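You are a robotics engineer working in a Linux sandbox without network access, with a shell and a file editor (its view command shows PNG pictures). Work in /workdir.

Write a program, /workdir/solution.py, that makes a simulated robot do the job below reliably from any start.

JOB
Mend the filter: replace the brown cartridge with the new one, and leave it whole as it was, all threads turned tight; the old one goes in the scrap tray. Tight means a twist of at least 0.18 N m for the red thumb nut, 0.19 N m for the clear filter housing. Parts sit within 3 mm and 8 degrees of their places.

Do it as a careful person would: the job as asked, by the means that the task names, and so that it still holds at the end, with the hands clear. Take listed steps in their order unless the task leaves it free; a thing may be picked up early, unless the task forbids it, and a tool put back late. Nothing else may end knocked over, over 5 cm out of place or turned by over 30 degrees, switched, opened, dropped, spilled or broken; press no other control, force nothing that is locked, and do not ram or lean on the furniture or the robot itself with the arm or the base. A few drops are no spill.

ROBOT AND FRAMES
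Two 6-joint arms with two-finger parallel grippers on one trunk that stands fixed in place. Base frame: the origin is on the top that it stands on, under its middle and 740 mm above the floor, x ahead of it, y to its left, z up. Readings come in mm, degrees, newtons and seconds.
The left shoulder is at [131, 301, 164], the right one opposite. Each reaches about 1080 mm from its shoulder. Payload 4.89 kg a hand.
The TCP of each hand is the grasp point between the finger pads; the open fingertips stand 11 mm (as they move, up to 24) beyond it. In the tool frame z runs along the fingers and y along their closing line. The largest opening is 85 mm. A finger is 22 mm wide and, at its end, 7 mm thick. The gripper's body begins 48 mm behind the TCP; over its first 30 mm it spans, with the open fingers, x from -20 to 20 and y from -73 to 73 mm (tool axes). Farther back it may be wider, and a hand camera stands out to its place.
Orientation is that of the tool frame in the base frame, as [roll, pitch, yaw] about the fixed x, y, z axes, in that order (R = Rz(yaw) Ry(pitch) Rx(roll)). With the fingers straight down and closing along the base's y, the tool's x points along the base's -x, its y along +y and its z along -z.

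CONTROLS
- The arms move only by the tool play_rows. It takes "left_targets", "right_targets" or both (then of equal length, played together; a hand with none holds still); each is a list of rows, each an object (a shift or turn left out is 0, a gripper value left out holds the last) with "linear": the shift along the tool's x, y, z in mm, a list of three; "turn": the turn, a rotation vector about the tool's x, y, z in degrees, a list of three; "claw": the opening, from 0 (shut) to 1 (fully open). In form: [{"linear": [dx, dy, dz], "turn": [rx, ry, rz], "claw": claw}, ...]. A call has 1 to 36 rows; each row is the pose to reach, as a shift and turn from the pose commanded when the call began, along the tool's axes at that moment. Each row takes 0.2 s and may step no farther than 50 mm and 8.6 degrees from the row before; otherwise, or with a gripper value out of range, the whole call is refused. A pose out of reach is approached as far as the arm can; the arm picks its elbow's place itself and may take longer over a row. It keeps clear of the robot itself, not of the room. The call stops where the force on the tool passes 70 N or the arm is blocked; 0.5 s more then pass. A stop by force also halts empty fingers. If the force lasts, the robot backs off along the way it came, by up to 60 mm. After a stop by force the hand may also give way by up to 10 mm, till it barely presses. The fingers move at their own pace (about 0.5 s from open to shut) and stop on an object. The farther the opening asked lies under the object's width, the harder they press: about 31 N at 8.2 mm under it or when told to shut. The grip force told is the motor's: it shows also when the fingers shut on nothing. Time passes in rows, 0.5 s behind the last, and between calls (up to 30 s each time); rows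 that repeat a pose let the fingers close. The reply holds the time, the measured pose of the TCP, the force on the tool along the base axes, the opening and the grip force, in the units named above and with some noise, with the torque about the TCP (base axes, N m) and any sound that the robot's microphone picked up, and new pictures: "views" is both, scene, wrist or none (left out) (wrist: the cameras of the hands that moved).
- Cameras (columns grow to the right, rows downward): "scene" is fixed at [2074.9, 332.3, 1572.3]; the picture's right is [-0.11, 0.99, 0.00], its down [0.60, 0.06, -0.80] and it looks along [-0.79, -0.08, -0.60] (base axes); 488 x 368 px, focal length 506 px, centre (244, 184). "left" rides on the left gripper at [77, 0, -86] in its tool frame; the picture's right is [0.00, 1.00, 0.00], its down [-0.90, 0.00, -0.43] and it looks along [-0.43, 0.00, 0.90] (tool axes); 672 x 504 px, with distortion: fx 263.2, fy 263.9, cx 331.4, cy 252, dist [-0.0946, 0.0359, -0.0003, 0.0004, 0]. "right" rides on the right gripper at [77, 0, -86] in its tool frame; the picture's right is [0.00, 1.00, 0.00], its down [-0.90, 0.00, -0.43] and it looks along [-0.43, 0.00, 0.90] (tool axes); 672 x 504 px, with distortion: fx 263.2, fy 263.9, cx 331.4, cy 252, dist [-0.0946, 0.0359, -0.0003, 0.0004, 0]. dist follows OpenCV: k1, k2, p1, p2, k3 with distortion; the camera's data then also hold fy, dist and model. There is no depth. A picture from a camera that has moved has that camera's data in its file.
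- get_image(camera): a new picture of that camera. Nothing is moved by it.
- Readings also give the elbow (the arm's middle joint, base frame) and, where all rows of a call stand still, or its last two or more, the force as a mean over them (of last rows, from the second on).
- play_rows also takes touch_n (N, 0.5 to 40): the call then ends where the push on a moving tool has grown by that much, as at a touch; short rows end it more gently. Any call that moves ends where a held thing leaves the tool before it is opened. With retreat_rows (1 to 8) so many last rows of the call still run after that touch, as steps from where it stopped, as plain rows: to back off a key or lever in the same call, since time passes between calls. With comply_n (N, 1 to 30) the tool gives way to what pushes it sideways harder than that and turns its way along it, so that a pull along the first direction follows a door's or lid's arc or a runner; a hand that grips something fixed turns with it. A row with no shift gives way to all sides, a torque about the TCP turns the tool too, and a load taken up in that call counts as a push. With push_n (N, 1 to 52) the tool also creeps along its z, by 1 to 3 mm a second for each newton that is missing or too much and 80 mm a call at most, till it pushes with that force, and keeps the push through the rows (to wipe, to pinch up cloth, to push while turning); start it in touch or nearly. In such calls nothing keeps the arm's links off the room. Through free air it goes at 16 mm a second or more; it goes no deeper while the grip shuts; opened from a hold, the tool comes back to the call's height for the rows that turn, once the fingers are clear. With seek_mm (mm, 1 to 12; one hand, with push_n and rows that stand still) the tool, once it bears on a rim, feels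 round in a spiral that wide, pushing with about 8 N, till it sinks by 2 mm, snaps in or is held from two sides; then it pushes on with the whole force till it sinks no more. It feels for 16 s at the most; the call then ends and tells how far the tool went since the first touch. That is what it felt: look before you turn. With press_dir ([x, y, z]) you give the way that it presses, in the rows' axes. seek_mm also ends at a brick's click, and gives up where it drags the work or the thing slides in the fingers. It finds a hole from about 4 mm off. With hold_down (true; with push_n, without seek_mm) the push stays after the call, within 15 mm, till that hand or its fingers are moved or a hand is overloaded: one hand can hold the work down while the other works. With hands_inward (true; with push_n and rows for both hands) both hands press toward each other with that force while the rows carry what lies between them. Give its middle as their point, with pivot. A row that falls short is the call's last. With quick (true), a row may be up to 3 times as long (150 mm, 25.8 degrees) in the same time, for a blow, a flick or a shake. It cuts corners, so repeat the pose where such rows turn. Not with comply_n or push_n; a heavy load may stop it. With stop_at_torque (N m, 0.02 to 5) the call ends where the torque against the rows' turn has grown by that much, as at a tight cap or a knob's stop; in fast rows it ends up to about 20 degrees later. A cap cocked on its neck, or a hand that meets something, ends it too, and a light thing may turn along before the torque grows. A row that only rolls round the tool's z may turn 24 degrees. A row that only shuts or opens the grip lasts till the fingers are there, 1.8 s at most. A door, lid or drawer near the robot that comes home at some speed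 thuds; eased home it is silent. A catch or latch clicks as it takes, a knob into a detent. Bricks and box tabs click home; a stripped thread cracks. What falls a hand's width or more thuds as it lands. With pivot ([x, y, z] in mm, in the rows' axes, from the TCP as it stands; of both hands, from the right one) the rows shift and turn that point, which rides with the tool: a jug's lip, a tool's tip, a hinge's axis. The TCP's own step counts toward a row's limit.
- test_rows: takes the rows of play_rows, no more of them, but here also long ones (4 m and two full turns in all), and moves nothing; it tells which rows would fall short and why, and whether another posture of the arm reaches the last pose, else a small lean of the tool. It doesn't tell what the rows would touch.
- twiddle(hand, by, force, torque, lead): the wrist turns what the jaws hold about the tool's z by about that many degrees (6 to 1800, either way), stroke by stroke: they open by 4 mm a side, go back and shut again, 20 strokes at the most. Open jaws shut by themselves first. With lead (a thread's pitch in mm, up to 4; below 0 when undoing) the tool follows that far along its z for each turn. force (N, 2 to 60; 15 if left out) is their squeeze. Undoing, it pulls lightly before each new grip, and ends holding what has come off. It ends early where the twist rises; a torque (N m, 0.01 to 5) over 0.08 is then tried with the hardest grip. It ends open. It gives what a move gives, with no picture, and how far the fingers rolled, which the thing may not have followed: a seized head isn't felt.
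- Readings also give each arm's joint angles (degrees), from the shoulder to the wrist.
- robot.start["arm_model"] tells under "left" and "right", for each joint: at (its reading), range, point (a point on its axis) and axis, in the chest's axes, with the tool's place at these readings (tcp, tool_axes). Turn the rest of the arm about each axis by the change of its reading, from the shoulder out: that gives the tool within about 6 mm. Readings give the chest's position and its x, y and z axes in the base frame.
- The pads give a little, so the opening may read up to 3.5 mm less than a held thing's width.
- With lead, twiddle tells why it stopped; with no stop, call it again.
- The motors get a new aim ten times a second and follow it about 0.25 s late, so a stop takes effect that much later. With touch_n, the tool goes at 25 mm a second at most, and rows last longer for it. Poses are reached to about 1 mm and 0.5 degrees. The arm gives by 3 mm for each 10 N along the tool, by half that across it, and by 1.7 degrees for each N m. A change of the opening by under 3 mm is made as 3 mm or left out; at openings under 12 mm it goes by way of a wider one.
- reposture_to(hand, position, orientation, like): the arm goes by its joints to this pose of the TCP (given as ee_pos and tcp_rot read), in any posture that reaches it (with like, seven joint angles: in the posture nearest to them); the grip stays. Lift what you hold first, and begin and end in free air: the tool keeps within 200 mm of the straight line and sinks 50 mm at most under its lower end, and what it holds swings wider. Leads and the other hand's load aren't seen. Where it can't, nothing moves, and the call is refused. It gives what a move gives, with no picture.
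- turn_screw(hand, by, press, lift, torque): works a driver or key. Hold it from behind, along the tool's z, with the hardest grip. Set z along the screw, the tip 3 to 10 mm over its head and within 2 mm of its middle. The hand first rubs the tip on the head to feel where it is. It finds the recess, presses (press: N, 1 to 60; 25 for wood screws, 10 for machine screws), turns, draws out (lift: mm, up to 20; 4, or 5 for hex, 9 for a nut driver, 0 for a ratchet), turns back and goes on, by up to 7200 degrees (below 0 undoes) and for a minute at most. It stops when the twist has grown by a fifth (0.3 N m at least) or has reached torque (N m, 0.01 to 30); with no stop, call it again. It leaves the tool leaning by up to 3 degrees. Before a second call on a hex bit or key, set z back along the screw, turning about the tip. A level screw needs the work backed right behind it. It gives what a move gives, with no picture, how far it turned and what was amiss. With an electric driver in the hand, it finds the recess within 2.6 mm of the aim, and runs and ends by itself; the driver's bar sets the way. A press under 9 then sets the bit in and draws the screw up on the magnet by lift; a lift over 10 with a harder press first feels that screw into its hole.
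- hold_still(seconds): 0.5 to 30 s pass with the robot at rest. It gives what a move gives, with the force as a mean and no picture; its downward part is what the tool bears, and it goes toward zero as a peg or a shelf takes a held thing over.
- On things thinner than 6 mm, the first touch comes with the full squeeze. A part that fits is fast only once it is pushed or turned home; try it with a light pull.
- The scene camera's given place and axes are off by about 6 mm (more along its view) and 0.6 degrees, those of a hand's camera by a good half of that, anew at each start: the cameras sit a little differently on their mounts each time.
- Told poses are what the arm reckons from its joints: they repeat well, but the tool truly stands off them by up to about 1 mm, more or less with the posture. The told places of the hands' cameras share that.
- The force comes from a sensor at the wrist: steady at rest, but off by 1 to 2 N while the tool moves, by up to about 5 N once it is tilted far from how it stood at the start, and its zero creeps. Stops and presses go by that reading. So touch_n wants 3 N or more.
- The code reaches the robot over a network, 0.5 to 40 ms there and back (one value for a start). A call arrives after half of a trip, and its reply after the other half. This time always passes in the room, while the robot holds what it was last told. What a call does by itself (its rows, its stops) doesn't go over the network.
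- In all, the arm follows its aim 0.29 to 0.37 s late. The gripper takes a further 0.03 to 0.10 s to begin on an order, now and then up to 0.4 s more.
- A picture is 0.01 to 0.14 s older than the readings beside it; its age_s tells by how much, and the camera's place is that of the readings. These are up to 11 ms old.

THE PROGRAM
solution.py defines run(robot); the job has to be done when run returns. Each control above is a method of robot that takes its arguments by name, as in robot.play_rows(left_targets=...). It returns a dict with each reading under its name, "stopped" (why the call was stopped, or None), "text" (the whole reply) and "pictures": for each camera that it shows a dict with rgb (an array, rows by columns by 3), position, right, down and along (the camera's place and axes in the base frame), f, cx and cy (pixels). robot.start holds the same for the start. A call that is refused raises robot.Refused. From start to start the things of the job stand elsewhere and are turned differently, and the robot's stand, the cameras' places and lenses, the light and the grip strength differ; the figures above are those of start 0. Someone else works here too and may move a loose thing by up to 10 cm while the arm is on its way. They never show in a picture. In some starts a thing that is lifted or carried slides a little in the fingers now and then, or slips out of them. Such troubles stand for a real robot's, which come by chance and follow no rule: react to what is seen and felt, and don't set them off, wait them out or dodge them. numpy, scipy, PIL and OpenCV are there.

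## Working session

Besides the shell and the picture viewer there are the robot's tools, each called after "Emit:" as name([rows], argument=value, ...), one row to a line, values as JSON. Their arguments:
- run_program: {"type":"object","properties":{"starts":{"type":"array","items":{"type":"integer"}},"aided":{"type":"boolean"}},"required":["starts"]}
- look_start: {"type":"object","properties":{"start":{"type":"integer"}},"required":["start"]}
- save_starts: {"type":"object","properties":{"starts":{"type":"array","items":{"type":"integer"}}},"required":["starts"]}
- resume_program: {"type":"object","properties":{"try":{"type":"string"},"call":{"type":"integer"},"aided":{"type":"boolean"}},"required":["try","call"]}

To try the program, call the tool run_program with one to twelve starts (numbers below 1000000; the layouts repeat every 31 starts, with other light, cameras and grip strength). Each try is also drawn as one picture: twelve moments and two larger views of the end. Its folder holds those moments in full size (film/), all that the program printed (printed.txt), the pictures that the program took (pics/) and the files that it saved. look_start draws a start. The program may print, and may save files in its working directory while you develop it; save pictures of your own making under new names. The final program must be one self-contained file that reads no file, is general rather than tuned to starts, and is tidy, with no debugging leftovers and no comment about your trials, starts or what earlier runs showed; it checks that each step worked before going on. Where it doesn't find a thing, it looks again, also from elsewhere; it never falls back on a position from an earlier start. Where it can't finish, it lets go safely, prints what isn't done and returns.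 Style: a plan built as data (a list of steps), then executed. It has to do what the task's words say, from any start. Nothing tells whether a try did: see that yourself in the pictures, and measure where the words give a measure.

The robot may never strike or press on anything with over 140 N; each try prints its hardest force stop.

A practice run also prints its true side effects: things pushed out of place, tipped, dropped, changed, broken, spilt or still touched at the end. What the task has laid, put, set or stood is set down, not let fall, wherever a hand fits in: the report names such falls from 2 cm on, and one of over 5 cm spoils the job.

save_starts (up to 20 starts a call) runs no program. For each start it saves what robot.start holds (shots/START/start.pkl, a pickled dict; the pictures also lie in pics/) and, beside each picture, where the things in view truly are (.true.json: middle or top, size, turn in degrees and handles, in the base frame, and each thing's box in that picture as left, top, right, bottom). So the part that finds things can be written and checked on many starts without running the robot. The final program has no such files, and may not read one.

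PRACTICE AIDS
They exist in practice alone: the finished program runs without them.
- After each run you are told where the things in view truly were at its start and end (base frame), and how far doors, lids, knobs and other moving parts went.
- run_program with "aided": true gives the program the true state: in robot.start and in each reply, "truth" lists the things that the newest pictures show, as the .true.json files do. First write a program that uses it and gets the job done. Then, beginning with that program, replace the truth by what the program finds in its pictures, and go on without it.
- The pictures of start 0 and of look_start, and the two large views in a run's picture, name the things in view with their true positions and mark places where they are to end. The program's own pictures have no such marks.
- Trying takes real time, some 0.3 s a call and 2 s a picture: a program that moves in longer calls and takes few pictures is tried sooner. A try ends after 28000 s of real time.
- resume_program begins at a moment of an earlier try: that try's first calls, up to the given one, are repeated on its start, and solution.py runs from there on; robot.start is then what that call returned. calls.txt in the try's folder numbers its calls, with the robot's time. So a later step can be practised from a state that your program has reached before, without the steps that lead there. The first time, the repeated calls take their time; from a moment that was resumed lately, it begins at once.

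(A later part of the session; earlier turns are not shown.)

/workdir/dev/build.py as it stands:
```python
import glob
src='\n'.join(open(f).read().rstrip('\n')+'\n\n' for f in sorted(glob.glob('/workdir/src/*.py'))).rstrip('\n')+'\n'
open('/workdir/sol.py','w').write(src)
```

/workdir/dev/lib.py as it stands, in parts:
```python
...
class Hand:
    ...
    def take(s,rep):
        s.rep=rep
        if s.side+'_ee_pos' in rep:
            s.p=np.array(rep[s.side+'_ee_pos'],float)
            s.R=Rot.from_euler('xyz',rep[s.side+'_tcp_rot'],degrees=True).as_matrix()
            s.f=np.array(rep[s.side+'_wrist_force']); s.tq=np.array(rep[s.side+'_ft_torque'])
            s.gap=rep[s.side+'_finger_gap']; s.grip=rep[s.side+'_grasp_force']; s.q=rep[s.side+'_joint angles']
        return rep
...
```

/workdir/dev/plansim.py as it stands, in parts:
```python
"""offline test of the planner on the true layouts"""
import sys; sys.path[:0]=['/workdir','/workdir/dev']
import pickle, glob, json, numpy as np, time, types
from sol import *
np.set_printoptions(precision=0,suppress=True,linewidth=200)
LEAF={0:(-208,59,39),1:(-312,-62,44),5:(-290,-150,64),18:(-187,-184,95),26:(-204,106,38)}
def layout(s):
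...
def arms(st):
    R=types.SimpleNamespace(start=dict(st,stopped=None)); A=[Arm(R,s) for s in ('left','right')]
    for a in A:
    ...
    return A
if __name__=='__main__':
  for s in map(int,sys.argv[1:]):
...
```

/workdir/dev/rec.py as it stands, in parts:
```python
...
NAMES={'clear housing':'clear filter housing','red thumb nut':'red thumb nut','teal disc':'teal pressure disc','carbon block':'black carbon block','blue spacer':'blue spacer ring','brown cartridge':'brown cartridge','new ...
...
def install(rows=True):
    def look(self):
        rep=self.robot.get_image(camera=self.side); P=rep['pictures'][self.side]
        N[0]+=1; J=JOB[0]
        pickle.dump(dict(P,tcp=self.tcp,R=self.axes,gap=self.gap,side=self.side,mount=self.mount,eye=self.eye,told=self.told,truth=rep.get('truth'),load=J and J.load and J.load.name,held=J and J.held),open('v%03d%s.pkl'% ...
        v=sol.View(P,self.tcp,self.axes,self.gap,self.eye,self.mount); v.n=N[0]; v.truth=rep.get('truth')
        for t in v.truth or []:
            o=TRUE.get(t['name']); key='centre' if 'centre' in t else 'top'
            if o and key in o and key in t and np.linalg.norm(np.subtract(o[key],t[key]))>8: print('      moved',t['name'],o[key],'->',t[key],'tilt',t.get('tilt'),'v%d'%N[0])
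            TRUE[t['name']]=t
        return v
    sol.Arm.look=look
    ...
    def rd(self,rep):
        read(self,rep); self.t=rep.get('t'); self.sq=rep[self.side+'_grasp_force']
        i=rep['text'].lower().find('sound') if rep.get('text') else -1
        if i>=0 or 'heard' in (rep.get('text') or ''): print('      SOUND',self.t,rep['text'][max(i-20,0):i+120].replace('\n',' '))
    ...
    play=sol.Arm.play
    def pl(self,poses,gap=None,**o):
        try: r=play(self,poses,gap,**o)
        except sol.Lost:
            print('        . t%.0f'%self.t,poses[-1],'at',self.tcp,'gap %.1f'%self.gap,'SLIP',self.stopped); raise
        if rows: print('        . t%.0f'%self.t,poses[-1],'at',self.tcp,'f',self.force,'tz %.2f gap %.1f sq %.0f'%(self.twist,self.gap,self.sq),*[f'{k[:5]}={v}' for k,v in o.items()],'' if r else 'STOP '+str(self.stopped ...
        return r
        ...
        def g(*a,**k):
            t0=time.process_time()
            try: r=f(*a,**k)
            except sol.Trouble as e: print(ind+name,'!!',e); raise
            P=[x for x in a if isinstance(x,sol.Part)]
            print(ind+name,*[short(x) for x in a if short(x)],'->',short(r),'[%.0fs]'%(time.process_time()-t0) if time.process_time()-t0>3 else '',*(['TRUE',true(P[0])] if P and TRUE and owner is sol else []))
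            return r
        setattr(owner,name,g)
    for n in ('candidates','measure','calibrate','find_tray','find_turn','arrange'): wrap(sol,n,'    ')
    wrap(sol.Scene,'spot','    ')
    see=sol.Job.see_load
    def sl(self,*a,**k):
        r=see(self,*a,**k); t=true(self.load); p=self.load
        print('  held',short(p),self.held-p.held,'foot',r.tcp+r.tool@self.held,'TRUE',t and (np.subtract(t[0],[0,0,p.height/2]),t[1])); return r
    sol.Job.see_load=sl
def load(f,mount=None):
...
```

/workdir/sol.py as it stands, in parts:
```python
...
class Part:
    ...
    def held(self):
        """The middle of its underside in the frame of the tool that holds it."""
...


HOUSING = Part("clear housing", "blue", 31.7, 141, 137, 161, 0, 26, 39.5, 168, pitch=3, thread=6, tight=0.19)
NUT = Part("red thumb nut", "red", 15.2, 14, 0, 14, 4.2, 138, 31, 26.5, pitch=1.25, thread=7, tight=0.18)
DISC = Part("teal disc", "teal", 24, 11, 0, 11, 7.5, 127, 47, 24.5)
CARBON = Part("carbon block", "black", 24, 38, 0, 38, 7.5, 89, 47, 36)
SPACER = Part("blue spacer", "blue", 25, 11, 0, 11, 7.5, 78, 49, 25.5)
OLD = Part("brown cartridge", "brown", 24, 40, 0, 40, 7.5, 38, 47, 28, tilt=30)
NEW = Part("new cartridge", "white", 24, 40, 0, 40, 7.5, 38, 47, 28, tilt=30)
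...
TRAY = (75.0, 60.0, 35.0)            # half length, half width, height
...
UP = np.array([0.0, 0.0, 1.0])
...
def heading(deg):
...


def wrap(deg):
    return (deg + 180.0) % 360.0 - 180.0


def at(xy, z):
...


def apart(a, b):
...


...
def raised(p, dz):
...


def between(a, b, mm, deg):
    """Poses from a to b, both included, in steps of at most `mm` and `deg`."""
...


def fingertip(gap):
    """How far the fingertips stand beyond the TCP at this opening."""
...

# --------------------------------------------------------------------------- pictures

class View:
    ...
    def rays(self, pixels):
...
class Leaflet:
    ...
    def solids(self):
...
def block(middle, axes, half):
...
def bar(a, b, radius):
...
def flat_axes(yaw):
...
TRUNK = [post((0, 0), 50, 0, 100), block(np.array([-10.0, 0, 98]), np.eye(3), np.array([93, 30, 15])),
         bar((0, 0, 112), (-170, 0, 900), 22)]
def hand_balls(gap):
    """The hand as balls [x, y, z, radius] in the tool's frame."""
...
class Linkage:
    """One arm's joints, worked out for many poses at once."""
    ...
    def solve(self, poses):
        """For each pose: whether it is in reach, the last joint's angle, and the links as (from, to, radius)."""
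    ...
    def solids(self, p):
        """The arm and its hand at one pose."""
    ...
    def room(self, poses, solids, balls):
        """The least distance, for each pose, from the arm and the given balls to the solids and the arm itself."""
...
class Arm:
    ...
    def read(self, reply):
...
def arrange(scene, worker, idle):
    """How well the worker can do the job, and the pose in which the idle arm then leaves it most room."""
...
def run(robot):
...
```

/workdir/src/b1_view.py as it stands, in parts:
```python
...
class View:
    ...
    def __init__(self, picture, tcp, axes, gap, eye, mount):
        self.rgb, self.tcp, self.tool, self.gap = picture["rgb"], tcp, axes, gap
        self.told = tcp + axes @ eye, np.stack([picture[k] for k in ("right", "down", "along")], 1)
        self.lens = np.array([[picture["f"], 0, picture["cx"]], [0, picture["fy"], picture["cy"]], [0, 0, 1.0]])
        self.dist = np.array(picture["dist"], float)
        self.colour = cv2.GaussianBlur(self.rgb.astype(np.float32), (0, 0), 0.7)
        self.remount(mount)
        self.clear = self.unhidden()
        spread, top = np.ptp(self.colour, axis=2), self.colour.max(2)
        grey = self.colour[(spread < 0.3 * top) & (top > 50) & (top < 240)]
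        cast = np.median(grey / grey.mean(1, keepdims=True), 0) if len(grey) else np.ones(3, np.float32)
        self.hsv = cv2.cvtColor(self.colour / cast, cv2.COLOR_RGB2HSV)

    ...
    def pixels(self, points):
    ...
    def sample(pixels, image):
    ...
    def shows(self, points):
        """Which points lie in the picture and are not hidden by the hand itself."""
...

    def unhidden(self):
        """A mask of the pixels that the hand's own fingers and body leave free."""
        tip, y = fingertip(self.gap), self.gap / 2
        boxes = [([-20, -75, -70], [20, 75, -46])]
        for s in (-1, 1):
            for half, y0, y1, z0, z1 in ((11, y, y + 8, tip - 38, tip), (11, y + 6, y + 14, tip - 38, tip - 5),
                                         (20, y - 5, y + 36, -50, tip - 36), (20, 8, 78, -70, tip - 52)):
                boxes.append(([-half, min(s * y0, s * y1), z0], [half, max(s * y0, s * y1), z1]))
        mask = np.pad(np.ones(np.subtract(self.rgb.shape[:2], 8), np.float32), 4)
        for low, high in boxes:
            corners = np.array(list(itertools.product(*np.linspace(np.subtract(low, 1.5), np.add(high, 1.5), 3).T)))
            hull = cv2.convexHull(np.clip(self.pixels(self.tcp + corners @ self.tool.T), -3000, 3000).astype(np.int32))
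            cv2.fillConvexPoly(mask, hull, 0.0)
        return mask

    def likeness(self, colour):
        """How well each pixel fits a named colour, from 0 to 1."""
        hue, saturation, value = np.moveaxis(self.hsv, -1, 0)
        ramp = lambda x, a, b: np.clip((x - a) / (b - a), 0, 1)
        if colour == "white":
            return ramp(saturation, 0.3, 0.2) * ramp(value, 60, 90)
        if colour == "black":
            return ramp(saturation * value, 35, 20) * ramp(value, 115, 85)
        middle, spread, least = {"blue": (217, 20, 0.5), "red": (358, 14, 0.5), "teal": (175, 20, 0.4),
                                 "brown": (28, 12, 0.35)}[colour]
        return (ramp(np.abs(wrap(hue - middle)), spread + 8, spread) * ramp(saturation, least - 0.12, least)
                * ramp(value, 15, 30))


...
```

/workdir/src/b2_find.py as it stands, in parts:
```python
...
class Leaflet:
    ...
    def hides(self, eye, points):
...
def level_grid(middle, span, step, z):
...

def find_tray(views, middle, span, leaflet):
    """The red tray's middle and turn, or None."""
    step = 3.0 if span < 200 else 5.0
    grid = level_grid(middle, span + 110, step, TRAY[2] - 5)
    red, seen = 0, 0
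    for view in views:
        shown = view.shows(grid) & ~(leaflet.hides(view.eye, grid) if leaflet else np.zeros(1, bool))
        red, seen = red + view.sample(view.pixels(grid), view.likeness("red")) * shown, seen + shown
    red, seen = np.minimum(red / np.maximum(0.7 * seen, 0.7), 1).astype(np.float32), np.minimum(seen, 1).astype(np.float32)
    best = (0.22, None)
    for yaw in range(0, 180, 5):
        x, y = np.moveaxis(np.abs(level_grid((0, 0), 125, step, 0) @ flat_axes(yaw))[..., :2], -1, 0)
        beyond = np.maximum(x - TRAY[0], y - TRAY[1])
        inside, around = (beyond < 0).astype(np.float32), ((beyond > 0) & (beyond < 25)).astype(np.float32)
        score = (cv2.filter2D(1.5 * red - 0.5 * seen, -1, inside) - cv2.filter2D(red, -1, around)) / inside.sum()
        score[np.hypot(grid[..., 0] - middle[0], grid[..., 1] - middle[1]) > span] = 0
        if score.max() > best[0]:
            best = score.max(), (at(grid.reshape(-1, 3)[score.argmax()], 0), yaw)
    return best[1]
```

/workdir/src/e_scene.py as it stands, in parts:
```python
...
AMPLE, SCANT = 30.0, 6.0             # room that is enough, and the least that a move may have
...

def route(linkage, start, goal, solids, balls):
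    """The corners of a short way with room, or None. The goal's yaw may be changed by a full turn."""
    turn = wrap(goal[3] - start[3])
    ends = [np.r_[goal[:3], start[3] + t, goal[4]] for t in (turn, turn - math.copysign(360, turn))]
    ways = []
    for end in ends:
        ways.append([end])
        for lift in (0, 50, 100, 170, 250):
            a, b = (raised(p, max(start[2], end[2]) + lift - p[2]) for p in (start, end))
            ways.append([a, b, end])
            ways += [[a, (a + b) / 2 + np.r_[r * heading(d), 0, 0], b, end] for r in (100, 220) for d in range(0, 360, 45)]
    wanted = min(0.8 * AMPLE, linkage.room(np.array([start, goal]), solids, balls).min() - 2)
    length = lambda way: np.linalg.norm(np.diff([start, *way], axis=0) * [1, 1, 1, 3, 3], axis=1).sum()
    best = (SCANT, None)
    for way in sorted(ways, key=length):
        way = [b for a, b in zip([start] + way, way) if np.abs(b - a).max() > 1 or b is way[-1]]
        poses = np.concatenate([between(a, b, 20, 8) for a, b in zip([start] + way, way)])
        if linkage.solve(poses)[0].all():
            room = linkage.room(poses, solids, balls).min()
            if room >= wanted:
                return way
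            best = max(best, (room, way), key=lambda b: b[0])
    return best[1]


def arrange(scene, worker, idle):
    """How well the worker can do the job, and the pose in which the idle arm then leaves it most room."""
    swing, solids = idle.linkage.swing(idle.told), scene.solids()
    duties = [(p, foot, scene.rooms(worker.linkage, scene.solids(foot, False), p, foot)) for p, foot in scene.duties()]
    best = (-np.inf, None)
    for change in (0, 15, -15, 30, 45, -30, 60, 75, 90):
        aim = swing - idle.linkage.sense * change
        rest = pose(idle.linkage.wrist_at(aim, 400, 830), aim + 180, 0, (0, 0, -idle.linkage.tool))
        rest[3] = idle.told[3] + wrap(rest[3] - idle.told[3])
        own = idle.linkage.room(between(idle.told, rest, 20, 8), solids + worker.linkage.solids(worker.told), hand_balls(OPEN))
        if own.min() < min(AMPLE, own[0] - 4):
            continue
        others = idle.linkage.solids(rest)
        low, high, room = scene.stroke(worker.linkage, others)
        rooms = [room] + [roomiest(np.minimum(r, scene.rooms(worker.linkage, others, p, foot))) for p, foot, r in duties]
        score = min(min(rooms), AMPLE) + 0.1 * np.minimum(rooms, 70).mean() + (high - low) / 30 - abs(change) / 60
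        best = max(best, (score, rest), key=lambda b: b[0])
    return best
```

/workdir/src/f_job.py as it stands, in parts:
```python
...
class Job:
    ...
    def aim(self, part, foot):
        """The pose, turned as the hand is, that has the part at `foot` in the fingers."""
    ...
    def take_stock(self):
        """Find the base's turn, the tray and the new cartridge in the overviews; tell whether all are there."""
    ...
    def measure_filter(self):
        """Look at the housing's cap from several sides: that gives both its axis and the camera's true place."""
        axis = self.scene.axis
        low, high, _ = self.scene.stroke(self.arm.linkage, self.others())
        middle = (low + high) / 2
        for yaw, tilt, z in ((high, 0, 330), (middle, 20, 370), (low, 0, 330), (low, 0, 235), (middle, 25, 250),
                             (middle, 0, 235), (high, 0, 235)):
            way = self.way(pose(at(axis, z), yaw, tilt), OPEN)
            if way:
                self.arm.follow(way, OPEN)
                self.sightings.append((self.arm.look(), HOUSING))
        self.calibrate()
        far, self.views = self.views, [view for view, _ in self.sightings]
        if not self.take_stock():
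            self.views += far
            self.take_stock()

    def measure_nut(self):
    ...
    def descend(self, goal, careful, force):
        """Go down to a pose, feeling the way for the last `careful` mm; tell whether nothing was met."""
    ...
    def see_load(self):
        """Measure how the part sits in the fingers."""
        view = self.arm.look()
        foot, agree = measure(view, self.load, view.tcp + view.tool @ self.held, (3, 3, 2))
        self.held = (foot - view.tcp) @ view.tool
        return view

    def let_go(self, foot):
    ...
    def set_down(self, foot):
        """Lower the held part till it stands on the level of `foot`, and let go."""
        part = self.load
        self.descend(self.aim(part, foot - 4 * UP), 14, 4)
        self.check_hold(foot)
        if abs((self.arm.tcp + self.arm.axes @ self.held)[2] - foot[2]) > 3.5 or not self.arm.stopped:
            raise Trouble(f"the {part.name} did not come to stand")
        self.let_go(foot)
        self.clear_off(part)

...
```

```bash
cd /workdir && cat > dev/mock.py <<'E'
"""dev: a crude offline robot (kinematics, threads, ray-cast pictures) to catch logic errors. usage: mock.py layout [event ...]
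events: move:NAME:dx,dy (when hand first comes near), drop:NAME:n:mode (on n-th carry; mode up/lie/flip), quiet"""
import sys,os; sys.path[:0]=['/workdir','/workdir/dev']
import numpy as np, cv2, math, time, sol
from sol import *
from plansim import layout
COL={'blue':(40,80,190),'red':(190,35,35),'teal':(30,150,140),'black':(45,45,48),'brown':(130,85,45),'white':(225,225,220)}
PARTS=(HOUSING,NUT,DISC,CARBON,SPACER,OLD,NEW)
class Refused(Exception): pass
class Mock:
    Refused=Refused
    def __init__(s,n,events=()):
        s.start,s.S=layout(n); s.start['stopped']=None; s.t=0; s.ev=[e.split(':') for e in events]; s.carries={}
        s.p={a:np.array(s.start[a+'_ee_pos'],float) for a in('left','right')}; s.m={a:v.copy() for a,v in s.p.items()}
        s.R={a:Rotation.from_euler('xyz',s.start[a+'_tcp_rot'],degrees=True).as_matrix() for a in s.p}; s.gap={a:85. for a in s.p}
        s.L={a:Linkage(s.start,a) for a in s.p}; s.foot=dict(s.S.place); s.up={p:UP.copy() for p in PARTS}; s.rise={HOUSING:-.2,NUT:-.1}; s.held=None; s.tz=0; s.worst=(99,)
        P=s.start['pictures']['left']; s.cam={k:P[k] for k in('f','fy','cx','cy','dist')}; s.A=s.R['left'].T@np.stack([P[k] for k in('right','down','along')],1)
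        u,v=np.meshgrid(np.arange(672.),np.arange(504.)); K=np.array([[P['f'],0,P['cx']],[0,P['fy'],P['cy']],[0,0,1]])
        f=cv2.undistortPointsIter(np.stack([u,v],-1).reshape(-1,1,2),K,P['dist'],None,None,(1,20,0)).reshape(-1,2); s.rays=np.c_[f,np.ones(len(f))].astype(np.float32)
        s.tex=np.random.default_rng(0).integers(60,240,(64,64)); s.npic=0
    def name(s,n): return globals()[n]
    def pose5(s,a):
        R=s.R[a]; return np.r_[s.m[a],math.degrees(math.atan2(R[0,1],-R[1,1])),math.degrees(math.atan2(R[2,0],-R[2,2]))]
    def reply(s,stopped=None):
        r={'stopped':stopped,'t':s.t,'text':''}
        for a in s.p: r.update({a+'_ee_pos':s.m[a].copy(),a+'_tcp_rot':Rotation.from_matrix(s.R[a]).as_euler('xyz',degrees=True),a+'_wrist_force':(s.m[a]-s.p[a])*3.3,a+'_ft_torque':[0,0,s.tz],a+'_finger_gap':s.gap[a],a+'_grasp_force':25*bool(s.held)})
        return r
    def hold_still(s,seconds): s.t+=seconds; return s.reply()
    def floor(s,part):
        f=s.foot[part]+s.up[part]*part.height/2
        if apart(f,s.S.axis)<3 and s.up[part][2]>.99:
            return part.seat+part.thread if part.thread else max([38]+[s.foot[q][2]+q.height for q in PARTS if q is not part and not q.thread and apart(s.foot[q],s.S.axis)<3])
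        if apart(f,s.S.axis)<30: return 150
        return 4 if block(s.S.tray[0],flat_axes(s.S.tray[1]),TRAY)(at(f,0))<0 else 0
    def low(s,part):
        u=s.up[part]; return min(s.foot[part][2],s.foot[part][2]+u[2]*part.height)-part.radius*math.hypot(u[0],u[1])
    def claw(s,a,want):
        if s.held and want>s.gap[a]:
            part=s.held[0]; s.held=None; s.tz=0
            if part not in s.rise:
                fall=s.low(part)-s.floor(part)
                if fall>3: print('MOCK fall',part.name,fall)
                s.foot[part]=s.foot[part]-fall*UP
                if abs(s.up[part][2])>.9: s.up[part]=UP*np.sign(s.up[part][2]); s.foot[part][2]=s.floor(part)+(part.height if s.up[part][2]<0 else 0)
                if apart(s.foot[part],s.S.axis)<3:
                    s.foot[part][:2]=s.S.axis[:2]
                    if part.thread: s.rise[part]=part.thread
        if s.held: return
        if want<s.gap[a]:
            hits=[]
            for part in PARTS:
                h=np.linspace(0,part.height,30); q=(s.foot[part]+h[:,None]*s.up[part]-s.m[a])@s.R[a]
                ok=(abs(q[:,0])<11)&(abs(q[:,1])<12)&(q[:,2]<fingertip(part.width)-1)&(q[:,2]>-16)
                if ok.any() and (part is HOUSING or HOUSING not in s.rise or apart(s.foot[part],s.S.axis)>3): hits.append((part.width if part is not HOUSING or h[ok].min()>141 else 63,part,q[ok][0,1]))
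            if hits and max(hits,key=lambda h:h[0])[0]>want:
                want,part,y=max(hits,key=lambda h:h[0])
                if apart(s.foot[part],s.S.axis)>3: s.foot[part]=s.foot[part]+-y*s.R[a][:,1]
                s.held=[part,(s.foot[part]-s.m[a])@s.R[a],s.up[part]@s.R[a],0]; s.carries[part]=s.carries.get(part,0)+1
        s.gap[a]=want
    def play_rows(s,left_targets=None,right_targets=None,touch_n=None,stop_at_torque=None,**o):
        a='left' if left_targets else 'right'; rows=left_targets or right_targets; p0,R0=s.p[a].copy(),s.R[a].copy(); s.t+=.5; tz0=s.tz; f0=s.m[a][2]-s.p[a][2]
        if len(rows)>36: raise Refused('rows')
        last=(np.zeros(3),Rotation.identity())
        for r in rows:
            l,T=np.array(r['linear']),Rotation.from_rotvec(r['turn'],degrees=True); d=(last[1].inv()*T).as_rotvec(degrees=True)
            if np.linalg.norm(l-last[0])>50 or np.linalg.norm(d)>(24 if np.linalg.norm(d[:2])<.5 else 8.6): raise Refused('step %s %s'%(l-last[0],d))
            last=l,T
        for r in rows:
            s.t+=.2; old=s.pose5(a); keep=s.p[a],s.R[a],s.m[a]
            s.p[a]=p0+R0@r['linear']; s.m[a]=s.p[a].copy(); s.R[a]=R0@Rotation.from_rotvec(r['turn'],degrees=True).as_matrix(); now=s.pose5(a)
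            if not s.L[a].solve(now[None])[0][0]: print('MOCK out of reach',now)
            if 'claw' in r: s.m[a]=keep[2]; s.claw(a,r['claw']*85); s.m[a]=s.p[a].copy()
            if s.held:
                part,off,up,_=s.held
                if part in s.rise:
                    s.rise[part]=max(s.rise[part]+wrap(now[3]-old[3])*part.pitch/360,-part.pitch/8); s.tz=max(0,-s.rise[part]*360/part.pitch*(.035 if part is HOUSING else .01))*(now[3]<=old[3])
                    if s.rise[part]>part.thread: del s.rise[part]
                    else: s.m[a][2]=part.seat+max(s.rise[part],0)-(s.R[a]@off)[2]
                s.foot[part],s.up[part]=s.m[a]+s.R[a]@off,s.R[a]@up
                if part not in s.rise:
                    sink=max(0,s.floor(part)-s.low(part)); s.m[a][2]+=sink; s.foot[part][2]+=sink; s.held[3]+=np.linalg.norm(now[:3]-old[:3])
                    for e in s.ev:
                        if e[0]=='drop' and s.name(e[1]) is part and s.held[3]>float(e[2]) and apart(s.foot[part],s.S.axis)>float(e[4] if len(e)>4 else 110):
                            s.ev.remove(e); s.held=None; s.gap[a]=0; s.foot[part]=at(s.foot[part]+[15,-20,0],{'up':0,'lie':part.radius,'flip':part.height}[e[3]]); s.up[part]={'up':UP,'lie':heading(20),'flip':-UP}[e[3]]
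                            print('MOCK drop',part.name,s.foot[part]); return s.reply('stopped: the held thing left the tool')
            for e in s.ev:
                if e[0]=='move' and apart(s.foot[s.name(e[1])],s.m[a])<60 and s.m[a][2]<250 and not s.held and apart(s.foot[s.name(e[1])],s.S.axis)>30:
                    s.ev.remove(e); s.foot[s.name(e[1])]=s.foot[s.name(e[1])]+np.r_[eval(e[2]),0]; print('MOCK move',e,s.foot[s.name(e[1])])
            so=TRUNK+s.S.leaflet.solids()+[bar(s.foot[q]+s.up[q]*min(q.radius,q.height/2),s.foot[q]+s.up[q]*max(q.height-q.radius,q.height/2+.1),min(q.radius,q.height/2)) for q in PARTS if not(s.held and s.held[0] is q) and apart(s.foot[q],s.m[a])>45]
            b='left' if a=='right' else 'right'; room=s.L[a].room(now[None],so+s.L[b].solids(s.pose5(b)),hand_balls(s.gap[a]))[0]; s.worst=min(s.worst,(round(room,1),round(s.t),tuple(now.round())))
            if touch_n and abs(s.m[a][2]-s.p[a][2]-f0)*3.3>touch_n: s.p[a]=s.m[a].copy(); return s.reply('stopped: touch')
            if stop_at_torque and s.tz-tz0>stop_at_torque: s.p[a]=s.m[a].copy(); return s.reply('stopped: torque')
        return s.reply()
    def get_image(s,camera):
        R=s.R[camera]; o=s.m[camera]+R@[77,0,-86]; A=R@s.A; d=s.rays@(A.T).astype(np.float32); T=np.full(len(d),1e5,np.float32); C=np.tile(np.float32([135,135,138]),(len(d),1))
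        def paint(t,ok,c,idx):
            ok=ok&(t>1)&(t<T[idx]); T[idx[ok]]=t[ok]; C[idx[ok]]=c if np.ndim(c)==1 else c[ok]
        def near(c,r):
            v=c-o; L=np.linalg.norm(v); return np.flatnonzero(d@v>np.linalg.norm(d,axis=1)*math.sqrt(max(L*L-r*r,0))*(L>r)-1e9*(L<=r))
        def cyl(f,u,r,z0,z1,c,bore=0):
            idx=near(f+u*(z0+z1)/2,math.hypot(r,(z1-z0)/2)+1); D=d[idx]; e=o-f; ez,dz=e@u,D@u; ep,dp=e-ez*u,D-dz[:,None]*u; c=np.float32(c)
            aa,b=(dp*dp).sum(1)+1e-12,dp@ep; disc=b*b-aa*(ep@ep-r*r); t=(-b-np.sqrt(np.maximum(disc,0)))/aa; z=ez+t*dz; paint(t,(disc>0)&(z>z0)&(z<z1),c*.7,idx)
            for zz in(z0,z1):
                t=(zz-ez)/np.where(abs(dz)<1e-6,1e-6,dz); q=np.linalg.norm(ep+t[:,None]*dp,axis=1); paint(t,q<r,np.where((q<bore)[:,None],c*.3,c),idx)
        def box(m,Ax,h,c,tex=False):
            idx=near(m,np.linalg.norm(h)+1); e,D=(o-m)@Ax,d[idx]@Ax; D=np.where(abs(D)<1e-6,1e-6,D); t1,t2=(-np.array(h)-e)/D,(np.array(h)-e)/D; lo=np.minimum(t1,t2); t=lo.max(1)
            c=np.float32(c)*np.float32([.75,.65,1])[lo.argmax(1)][:,None]
            if tex: q=((e+t[:,None]*D)[:,:2]//11).astype(int)%64; c=c*s.tex[q[:,0],q[:,1]][:,None]/255
            paint(t,t<np.maximum(t1,t2).min(1),c,idx)
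        S=s.S; Ax=flat_axes(S.turn); box(S.axis+13*UP,Ax,[77,53,13],(200,200,200)); box(S.axis+Ax@[-49,66,12],Ax,[11,13,11],COL['blue']); cyl(S.axis,UP,22,26,38,(190,190,190)); cyl(S.axis,UP,5,0,149.4,(160,160,160))
        box(np.array([-10,0,98.]),np.eye(3),[92,27,15],(30,30,60)); L=S.leaflet; box(L.front+L.slope[:,1]*L.length/2,L.slope,[210,L.length/2,1],(255,255,250),True)
        m,B=S.tray[0],flat_axes(S.tray[1]); box(m+2*UP,B,[75,60,2],(150,30,30))
        for k in(-1,1): box(m+k*73*B[:,0]+17*UP,B,[2,60,18],(150,30,30)); box(m+k*58*B[:,1]+17*UP,B,[75,2,18],(150,30,30))
        for p in PARTS:
            f,u,c=s.foot[p],s.up[p],COL[p.colour]
            if p is HOUSING: cyl(f,u,31.7,137,141,c); cyl(f,u,19.8,141,161,np.multiply(c,1.25)); cyl(f,u,30,0,137,(170,175,180))
            else: cyl(f,u,p.radius,0,p.height,c,p.bore)
        g=s.gap[camera]
        for k in(-1,1): box(s.m[camera]+R@[0,k*(g/2+4),fingertip(g)-40],R,[11,4,40],(60,60,60))
        img=cv2.GaussianBlur(C.reshape(504,672,3),(0,0),.7)+np.random.normal(0,1,(504,672,1)); s.npic+=1
        truth=[dict(name=rec.NAMES[p.name],centre=(s.foot[p]+s.up[p]*p.height/2).round().tolist(),tilt=round(math.degrees(math.acos(np.clip(s.up[p][2],-1,1)))),yaw=0) for p in PARTS]
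        return {'pictures':{camera:dict(s.cam,rgb=img.clip(0,255).astype(np.uint8),position=o,right=A[:,0],down=A[:,1],along=A[:,2])},'truth':truth}
import rec
if __name__=='__main__':
    os.makedirs('/tmp/mock',exist_ok=True); M=Mock(int(sys.argv[1]),[e for e in sys.argv[2:] if ':' in e]); os.chdir('/tmp/mock'); t0=time.time()
    if 'quiet' not in sys.argv: rec.install(rows='rows' in sys.argv)
    sol.run(M); print('END',sys.argv[1:],'t %.0f pics %d cpu %.0f'%(M.t,M.npic,time.time()-t0),'least room',[np.array(x).tolist() for x in M.worst],'rise',[round(float(v),2) for v in M.rise.values()],[(M.foot[p]-M.S.axis).round().astype(int).tolist() for p in PARTS])
E
sed -i 's/^np.set_printoptions(precision=0/if __name__=="__main__": np.set_printoptions(precision=0/' dev/plansim.py
timeout 560 python3 dev/mock.py 3 2>&1 | cut -c1-170 | grep -v "candidates (v[0-9]*) \(housing\|nut\) \|measure v" | tail -60
```

```text
      moved clear filter housing [166.0, 146.0, 180.0] -> [166.0, 146.0, 80.0] tilt 0 v21
    calibrate ((v13,housing),(v14,housing),(v15,housing),(v16,housing)) [226. -14.   0.] -> ([226. -14.   0.],[-0.2 -1.3  0.4 -0.   0.  -0. ],0.10) 
Done: measure the nut
    spot (distance,distance,distance,distance) nut -> [ 266. -154.    0.] 
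      moved red thumb nut [226.0, -14.0, 145.0] -> [266.0, -154.0, 107.0] tilt 0 v25
  held nut [ 0.1 -0.   0. ] foot [ 266.  -154.1  100. ] TRUE (array([ 266., -154.,  100.]), 0)
Done: unscrew the nut and set it aside
      moved red thumb nut [266.0, -154.0, 107.0] -> [266.0, -154.0, 7.0] tilt 0 v26
    spot (distance,distance,distance,distance) disc -> [  86. -134.    0.] 
      moved teal pressure disc [226.0, -14.0, 132.0] -> [86.0, -134.0, 106.0] tilt 0 v27
  held disc [ 0.1 -0.  -0.1] foot [  86.  -134.1  100.1] TRUE (array([  86. , -134. ,  100.5]), 0)
Done: set the disc aside
      moved teal pressure disc [86.0, -134.0, 106.0] -> [86.0, -134.0, 6.0] tilt 0 v28
    spot (distance,distance,distance,distance) block -> [406.   6.   0.] 
      moved black carbon block [226.0, -14.0, 108.0] -> [406.0, 6.0, 119.0] tilt 0 v29
  held block [ 0.1 -0.  -0.1] foot [406.    5.9 100.1] TRUE (array([406.,   6., 100.]), 0)
Done: set the carbon block aside
      moved black carbon block [406.0, 6.0, 119.0] -> [406.0, 6.0, 19.0] tilt 0 v30
    spot (distance,distance,distance,distance) spacer -> [ 366. -174.    0.] 
      moved blue spacer ring [226.0, -14.0, 84.0] -> [366.0, -174.0, 106.0] tilt 0 v31
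  held spacer [ 0.1 -0.  -0.2] foot [ 366.  -174.1  100.2] TRUE (array([ 366. , -174. ,  100.5]), 0)
Done: set the spacer aside
      moved blue spacer ring [366.0, -174.0, 106.0] -> [366.0, -174.0, 6.0] tilt 0 v32
      moved brown cartridge [226.0, -14.0, 58.0] -> [476.0, 141.0, 120.0] tilt 0 v33
  held brown [ 0. -0. -0.] foot [476.  141.  100.1] TRUE (array([476., 141., 100.]), 0)
    find_tray (v33) [476. 141.   4.] 130 -> ([506. 192.   0.],160) 
      moved brown cartridge [476.0, 141.0, 120.0] -> [506.0, 192.0, 120.0] tilt 0 v34
  held brown [ 0.  0. -0.] foot [506.  192.  100.1] TRUE (array([506., 192., 100.]), 0)
    find_tray (v34) [506. 192.   4.] 130 -> None 
Done: put the brown cartridge in the scrap tray
      moved brown cartridge [506.0, 192.0, 120.0] -> [506.0, 192.0, 24.0] tilt 0 v35
    candidates (v35) new [323.6 -71.6   0. ] 140 0.00 1.00 -> (([322.6 -71.6   0. ],0.81))  TRUE ([323.0, -72.0, 20.0], 0, 0)
      moved new cartridge [323.0, -72.0, 20.0] -> [226.0, -14.0, 190.0] tilt 0 v36
  held new [ 0.2 -0.  -0.1] foot [226.  -13.9 170.2] TRUE (array([226., -14., 170.]), 0)
Done: put the new cartridge on
      moved new cartridge [226.0, -14.0, 190.0] -> [226.0, -14.0, 58.0] tilt 0 v37
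    candidates (v37) spacer [ 366. -174.    0.] 140 0.00 1.00 -> (([ 366. -173.    0.],0.82))  TRUE ([366.0, -174.0, 6.0], 0, 0)
      moved blue spacer ring [366.0, -174.0, 6.0] -> [226.0, -14.0, 175.0] tilt 0 v38
  held spacer [ 0.1 -0.  -0.2] foot [226.  -13.9 170.2] TRUE (array([226. , -14. , 169.5]), 0)
Done: put the spacer back
      moved blue spacer ring [226.0, -14.0, 175.0] -> [226.0, -14.0, 84.0] tilt 0 v39
    candidates (v39) block [406.   6.   0.] 140 0.00 1.00 -> (([406.   6.   0.],0.81))  TRUE ([406.0, 6.0, 19.0], 0, 0)
      moved black carbon block [406.0, 6.0, 19.0] -> [226.0, -14.0, 189.0] tilt 0 v40
  held block [ 0.1 -0.  -0.1] foot [226.  -13.9 170.1] TRUE (array([226., -14., 170.]), 0)
Done: put the carbon block back
      moved black carbon block [226.0, -14.0, 189.0] -> [226.0, -14.0, 108.0] tilt 0 v41
    candidates (v41) disc [  86. -134.    0.] 140 0.00 1.00 -> (([  85. -135.    0.],0.82))  TRUE ([86.0, -134.0, 6.0], 0, 0)
      moved teal pressure disc [86.0, -134.0, 6.0] -> [226.0, -14.0, 175.0] tilt 0 v42
  held disc [ 0.1  0.  -0.1] foot [225.9 -14.1 170.1] TRUE (array([226. , -14. , 169.5]), 0)
Done: put the disc back
      moved teal pressure disc [226.0, -14.0, 175.0] -> [226.0, -14.0, 132.0] tilt 0 v43
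      moved red thumb nut [266.0, -154.0, 7.0] -> [226.0, -14.0, 177.0] tilt 0 v44
  held nut [ 0. -0.  0.] foot [226. -14. 170.] TRUE (array([226., -14., 170.]), 0)
Done: screw the nut on tight
      moved red thumb nut [226.0, -14.0, 177.0] -> [226.0, -14.0, 145.0] tilt 0 v45
      moved clear filter housing [166.0, 146.0, 80.0] -> [226.0, -14.0, 251.0] tilt 0 v46
  held housing [0.2 0.  0.1] foot [226.1 -14.1 169.9] TRUE (array([226. , -14. , 170.5]), 0)
Done: screw the housing on tight
Done: take the hand away
END ['3'] t 617 pics 46 cpu 103 least room [38.9, 400, [86.0, -134.0, 26.0, -130.0, 0.0]] rise [-0.13, -0.1] [[0, 0, 26], [0, 0, 138], [0, 0, 127], [0, 0, 89], [0, 0, 78]
```

```bash
cd /workdir && python3 - <<'E'
def sub(f,a,b,n=1):
    s=open(f).read(); assert a in s,(f,a); open(f,'w').write(s.replace(a,b,n))
s=open('src/b1_view.py').read()
i=s.index('    def unhidden(self):'); j=s.index('    def likeness(')
s=s[:i]+'''    def hide(self, points):
        """Take the pixels behind a convex body out of use."""
        hull = cv2.convexHull(np.clip(self.pixels(points), -3000, 3000).astype(np.int32))
        cv2.fillConvexPoly(self.clear, hull, 0.0)

    def hide_hand(self):
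        tip, y = fingertip(self.gap), self.gap / 2
        boxes = [([-20, -75, -70], [20, 75, -46])]
        for s in (-1, 1):
            for half, y0, y1, z0, z1 in ((11, y, y + 8, tip - 38, tip), (11, y + 6, y + 14, tip - 38, tip - 5),
                                         (20, y - 5, y + 36, -50, tip - 36), (20, 8, 78, -70, tip - 52)):
                boxes.append(([-half, min(s * y0, s * y1), z0], [half, max(s * y0, s * y1), z1]))
        for low, high in boxes:
            corners = np.array(list(itertools.product(*np.linspace(np.subtract(low, 1.5), np.add(high, 1.5), 3).T)))
            self.hide(self.tcp + corners @ self.tool.T)

    def hide_part(self, part, foot):
        self.hide(np.array([foot + (part.radius + 3) * heading(a) + z * UP
                            for a in range(0, 360, 20) for z in (0, part.height)]))

'''+s[j:]
s=s.replace("        self.clear = self.unhidden()\n","        self.clear = np.pad(np.ones(np.subtract(self.rgb.shape[:2], 8), np.float32), 4)\n        self.hide_hand()\n")
open('src/b1_view.py','w').write(s)
s=open('src/b2_find.py').read()
i=s.index('def find_tray(')
s=s[:i]+'''def find_tray(views, middle, span, leaflet):
    """The red tray's middle and turn, or None. Where it stands, both the table's level and its rim's look red."""
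    step = 3.0 if span < 200 else 5.0
    grid = level_grid(middle, span + 110, step, 3)
    red, seen = 0, 0
    for view in views:
        levels, fits = (grid, grid + (TRAY[2] - 5) * UP), view.likeness("red")
        shown = view.shows(levels[0]) & view.shows(levels[1])
        if leaflet:
            shown &= ~leaflet.hides(view.eye, grid)
        red, seen = red + np.minimum(*(view.sample(view.pixels(g), fits) for g in levels)) * shown, seen + shown
    red, seen = np.minimum(red / np.maximum(0.7 * seen, 0.7), 1).astype(np.float32), np.minimum(seen, 1).astype(np.float32)
    far = np.hypot(grid[..., 0] - middle[0], grid[..., 1] - middle[1])
    best = (0.22, None)
    for yaw in range(0, 180, 5):
        x, y = np.moveaxis(np.abs(level_grid((0, 0), 125, step, 0) @ flat_axes(yaw))[..., :2], -1, 0)
        beyond = np.maximum(x - TRAY[0], y - TRAY[1])
        inside, around = (beyond < 0).astype(np.float32), ((beyond > 0) & (beyond < 25)).astype(np.float32)
        score = (cv2.filter2D(1.5 * red - 0.5 * seen, -1, inside) - cv2.filter2D(red, -1, around)) / inside.sum()
        score = np.where(far > span, 0, score - 0.02 * far / span)
        if score.max() > best[0]:
            best = score.max(), (at(grid.reshape(-1, 3)[score.argmax()], 0), yaw)
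    return best[1]
'''
open('src/b2_find.py','w').write(s)
sub('src/f_job.py','''        self.held = (foot - view.tcp) @ view.tool
''','''        self.held = (foot - view.tcp) @ view.tool
        view.hide_part(self.load, foot)
''')
sub('src/f_job.py','''        far, self.views = self.views, [view for view, _ in self.sightings]
        if not self.take_stock():
            self.views += far
            self.take_stock()
''','''        self.views += [view for view, _ in self.sightings]
        self.take_stock()
''')
sub('src/f_job.py','''        self.descend(self.aim(part, foot - 4 * UP), 14, 4)''','''        self.descend(self.aim(part, foot - 4 * UP), 50, 4)''')
sub('dev/rec.py',"if o and key in o and key in t and np.linalg","if o and key in o and key in t and t['name'] not in HANDLED and np.linalg")
sub('dev/rec.py',"            TRUE[t['name']]=t\n","            TRUE[t['name']]=t; HANDLED.discard(t['name']) if not (J and J.load and NAMES[J.load.name]==t['name']) else 0\n")
sub('dev/rec.py',"TRUE={}","TRUE={}; HANDLED=set()")
sub('dev/rec.py',"    def pl(self,poses,gap=None,**o):\n","    def pl(self,poses,gap=None,**o):\n        if JOB[0] and JOB[0].load: HANDLED.add(NAMES[JOB[0].load.name])\n")
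sub('dev/rec.py',"    for n in ('candidates','measure','calibrate','find_tray','find_turn','arrange'): wrap(sol,n,'    ')","""    raw={n:getattr(sol,n) for n in ('candidates','measure')}
    for n in ('candidates','measure','calibrate','find_tray','find_turn','arrange'): wrap(sol,n,'    ')
    cal=sol.calibrate
    def quiet(*a):
        now={n:getattr(sol,n) for n in raw}; vars(sol).update(raw)
        try: return cal(*a)
        finally: vars(sol).update(now)
    sol.calibrate=quiet""")
E
python3 dev/build.py; timeout 560 python3 dev/mock.py 4 2>&1 | cut -c1-170 | grep  "tray\|END\|Stop\|Err\|MOCK\|moved"
```

```text
    find_tray (v1,v3,v4,v6) [230.   -2.5   0. ] 500 -> ([ 150.  -282.5    0. ],90) 
    find_tray (v1,v3,v4,v6) [230.   0.   0.] 500 -> ([ 150. -280.    0.],90) 
Stopped: the hand has no free way to where it is needed.
END ['4'] t 99 pics 19 cpu 41 least room [44.3, 26, [230.0, -3.0, 370.0, 130.0, 20.0]] rise [-0.1] [[0, 0, 170], [0, 0, 138], [0, 0, 127], [0, 0, 89], [0, 0, 78], [0, 0, 
```

```bash
cd /workdir && timeout 560 python3 dev/mock.py 4 rows 2>&1 | cut -c1-170 | grep -v "^Done" | tail -8; cat > /tmp/t.py <<'E'
import sys; sys.path[:0]=['/workdir','/workdir/dev']
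from plansim import *
st,S=layout(4); A=arms(st); print(S.leaflet.front, S.place[NEW])
opts=[(arrange(S,w,i),w,i) for w,i in (A,A[::-1])]; print([(o[0],o[1].side) for o in opts])
E
python3 /tmp/t.py
```

```text
        . t93 [230.   0. 202. 180.   0.] at [230.   0. 202.] f [0. 0. 0.] tz 0.00 gap 39.5 sq 25 
        . t94 [230.   0. 205. 180.   0.] at [230.   0. 205.] f [0. 0. 0.] tz 0.00 gap 39.5 sq 25 
        . t95 [230.   0. 213. 180.   0.] at [230.   0. 213.] f [0. 0. 0.] tz 0.00 gap 39.5 sq 25 touch=6 
        . t99 [230.   0. 338. 180.   0.] at [230.   0. 338.] f [0. 0. 0.] tz 0.00 gap 39.5 sq 25 touch=15 
    spot (distance,distance,distance,distance) housing -> [390. -80.   0.] 
Stopped: the hand has no free way to where it is needed.
Not done: unscrew the housing and set it aside; measure the nut; unscrew the nut and set it aside; set the disc aside; set the carbon block aside; set the spacer aside; p
END ['4', 'rows'] t 99 pics 19 cpu 43 least room [44.3, 26, [230.0, -3.0, 370.0, 130.0, 20.0]] rise [-0.1] [[0, 0, 170], [0, 0, 138], [0, 0, 127], [0, 0, 89], [0, 0, 78],
[381.86721163 228.58947082   0.        ] [176. 291.   0.]
[((np.float64(31.318075286665916), array([ 407.59988776, -180.84979531,  588.80738   ,  196.00656536,
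          0.        ])), 'left'), ((np.float64(24.007099035818644), array([407.0140405 , 179.88809794, 587.81416   , 163.84304199,
         0.        ])), 'right')]
```

```bash
cd /workdir && python3 - <<'E'
def sub(f,a,b,n=1):
    s=open(f).read(); assert a in s,(f,a); open(f,'w').write(s.replace(a,b,n))
s=open('src/e_scene.py').read()
i=s.index('def route('); j=s.index('def arrange(')
s=s[:i]+'''def route(linkage, start, goal, solids, balls):
    """The corners of a short way with room, or None. The goal's yaw may be changed by a full turn."""
    turn, dice = wrap(goal[3] - start[3]), np.random.default_rng(0)
    plain, detours = [], []
    for end in (np.r_[goal[:3], start[3] + t, goal[4]] for t in (turn, turn - math.copysign(360, turn))):
        plain.append([end])
        for lift in (0, 50, 100, 170, 250):
            a, b = (raised(p, max(start[2], end[2]) + lift - p[2]) for p in (start, end))
            plain.append([a, b, end])
            for _ in range(25):
                corner = a + dice.uniform(0, 1, 5)[[0, 0, 0, 1, 1]] * (b - a) + np.r_[dice.normal(0, 110, 2), 0, 0, 0]
                detours += [[a, corner, b, end], [a, corner, end], [corner, b, end]]
    wanted = min(0.8 * AMPLE, linkage.room(np.array([start, goal]), solids, balls).min() - 2)
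    length = lambda way: np.linalg.norm(np.diff([start, *way], axis=0) * [1, 1, 1, 3, 3], axis=1).sum()
    best = (SCANT, None)
    for way in sorted(plain + detours, key=lambda way: length(way) + 150 * (not any(way is w for w in plain))):
        way = [b for a, b in zip([start] + way, way) if np.abs(b - a).max() > 1 or b is way[-1]]
        poses = np.concatenate([between(a, b, 15, 8) for a, b in zip([start] + way, way)])
        if linkage.solve(poses)[0].all():
            room = linkage.room(poses, solids, balls).min()
            if room >= wanted:
                return way
            best = max(best, (room, way), key=lambda b: b[0])
    return best[1]


'''+s[j:]
s=s.replace("for change in (0, 15, -15, 30, 45, -30, 60, 75, 90):","for change in (45, 60, 30, 75, 15, 90, 0, -15, -30) if scene.leaflet else (0,):")
s=s.replace("(high - low) / 30 - abs(change) / 60","(high - low) / 30 - abs(change - 50) / 40")
open('src/e_scene.py','w').write(s)
E
python3 dev/build.py; (timeout 560 python3 dev/mock.py 4 2>&1 | cut -c1-250 | grep  "END\|Stop\|Err\|MOCK\|moved\|s\]" > /tmp/a.txt &  timeout 560 python3 dev/mock.py 1 2>&1 | cut -c1-250 | grep  "END\|Stop\|Err\|MOCK\|moved\|s\]" > /tmp/b.txt; wait); cat /tmp/a.txt /tmp/b.txt
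```

```text
    candidates (v1,v3,v4,v6) new [230.   -2.5   0. ] 400 0 1.60 -> (([175.6 291.9   0. ],4.74)) [4s] TRUE ([176.0, 291.0, 20.0], 0, 0)
    arrange -> (29.54,[ 407.7 -181.   588.8  196.     0. ]) [4s]
    arrange -> (21.97,[202.2 817.1 587.8 268.8   0. ]) [4s]
    candidates (v1,v3,v4,v6) new [230.   0.   0.] 400 0 1.60 -> (([175.6 291.2   0. ],9.42)) [6s] TRUE ([176.0, 291.0, 20.0], 0, 0)
END ['4'] t 627 pics 45 cpu 128 least room [21.9, 326, [155.0, -280.0, 41.0, 180.0, 30.0]] rise [-0.13, -0.1] [[0, 0, 26], [0, 0, 138], [0, 0, 127], [0, 0, 89], [0, 0, 78], [-80, -280, 4], [0, 0, 38]]
    candidates (v1,v3,v4,v6) new [ 85. -85.   0.] 400 0 1.60 -> (([  29.  -256.2    0. ],2.56),([-108.6  -46.6    0. ],0.42),([-273.4 -198.6    0. ],0.12)) [3s] TRUE ([29.0, -255.0, 20.0], 0, 0)
    arrange -> (29.88,[ 229.6 -806.3  588.    95.2    0. ]) [4s]
    arrange -> (24.11,[477.8 361.4 588.  190.6   0. ]) [4s]
    candidates (v1,v3,v4,v6) new [ 85. -85.   0.] 400 0 1.60 -> (([  29.  -254.6    0. ],7.04),([-108.6  -46.6    0. ],0.42),([-273.4 -198.6    0. ],0.12)) [6s] TRUE ([29.0, -255.0, 20.0], 0, 0)
    spot (distance,distance,distance,distance) disc -> [ -75. -225.    0.] [5s]
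    spot (distance,distance,distance,distance) block -> [ 85. 135.   0.] [4s]
    spot (distance,distance,distance,distance) spacer -> [205. 115.   0.] [3s]
END ['1'] t 629 pics 45 cpu 135 least room [5.0, 253, [-6.0, -165.0, 194.0, 111.0, 0.0]] rise [-0.13, -0.1] [[0, 0, 26], [0, 0, 138], [0, 0, 127], [0, 0, 89], [0, 0, 78], [260, 155, 4], [0, 0, 38]]
```

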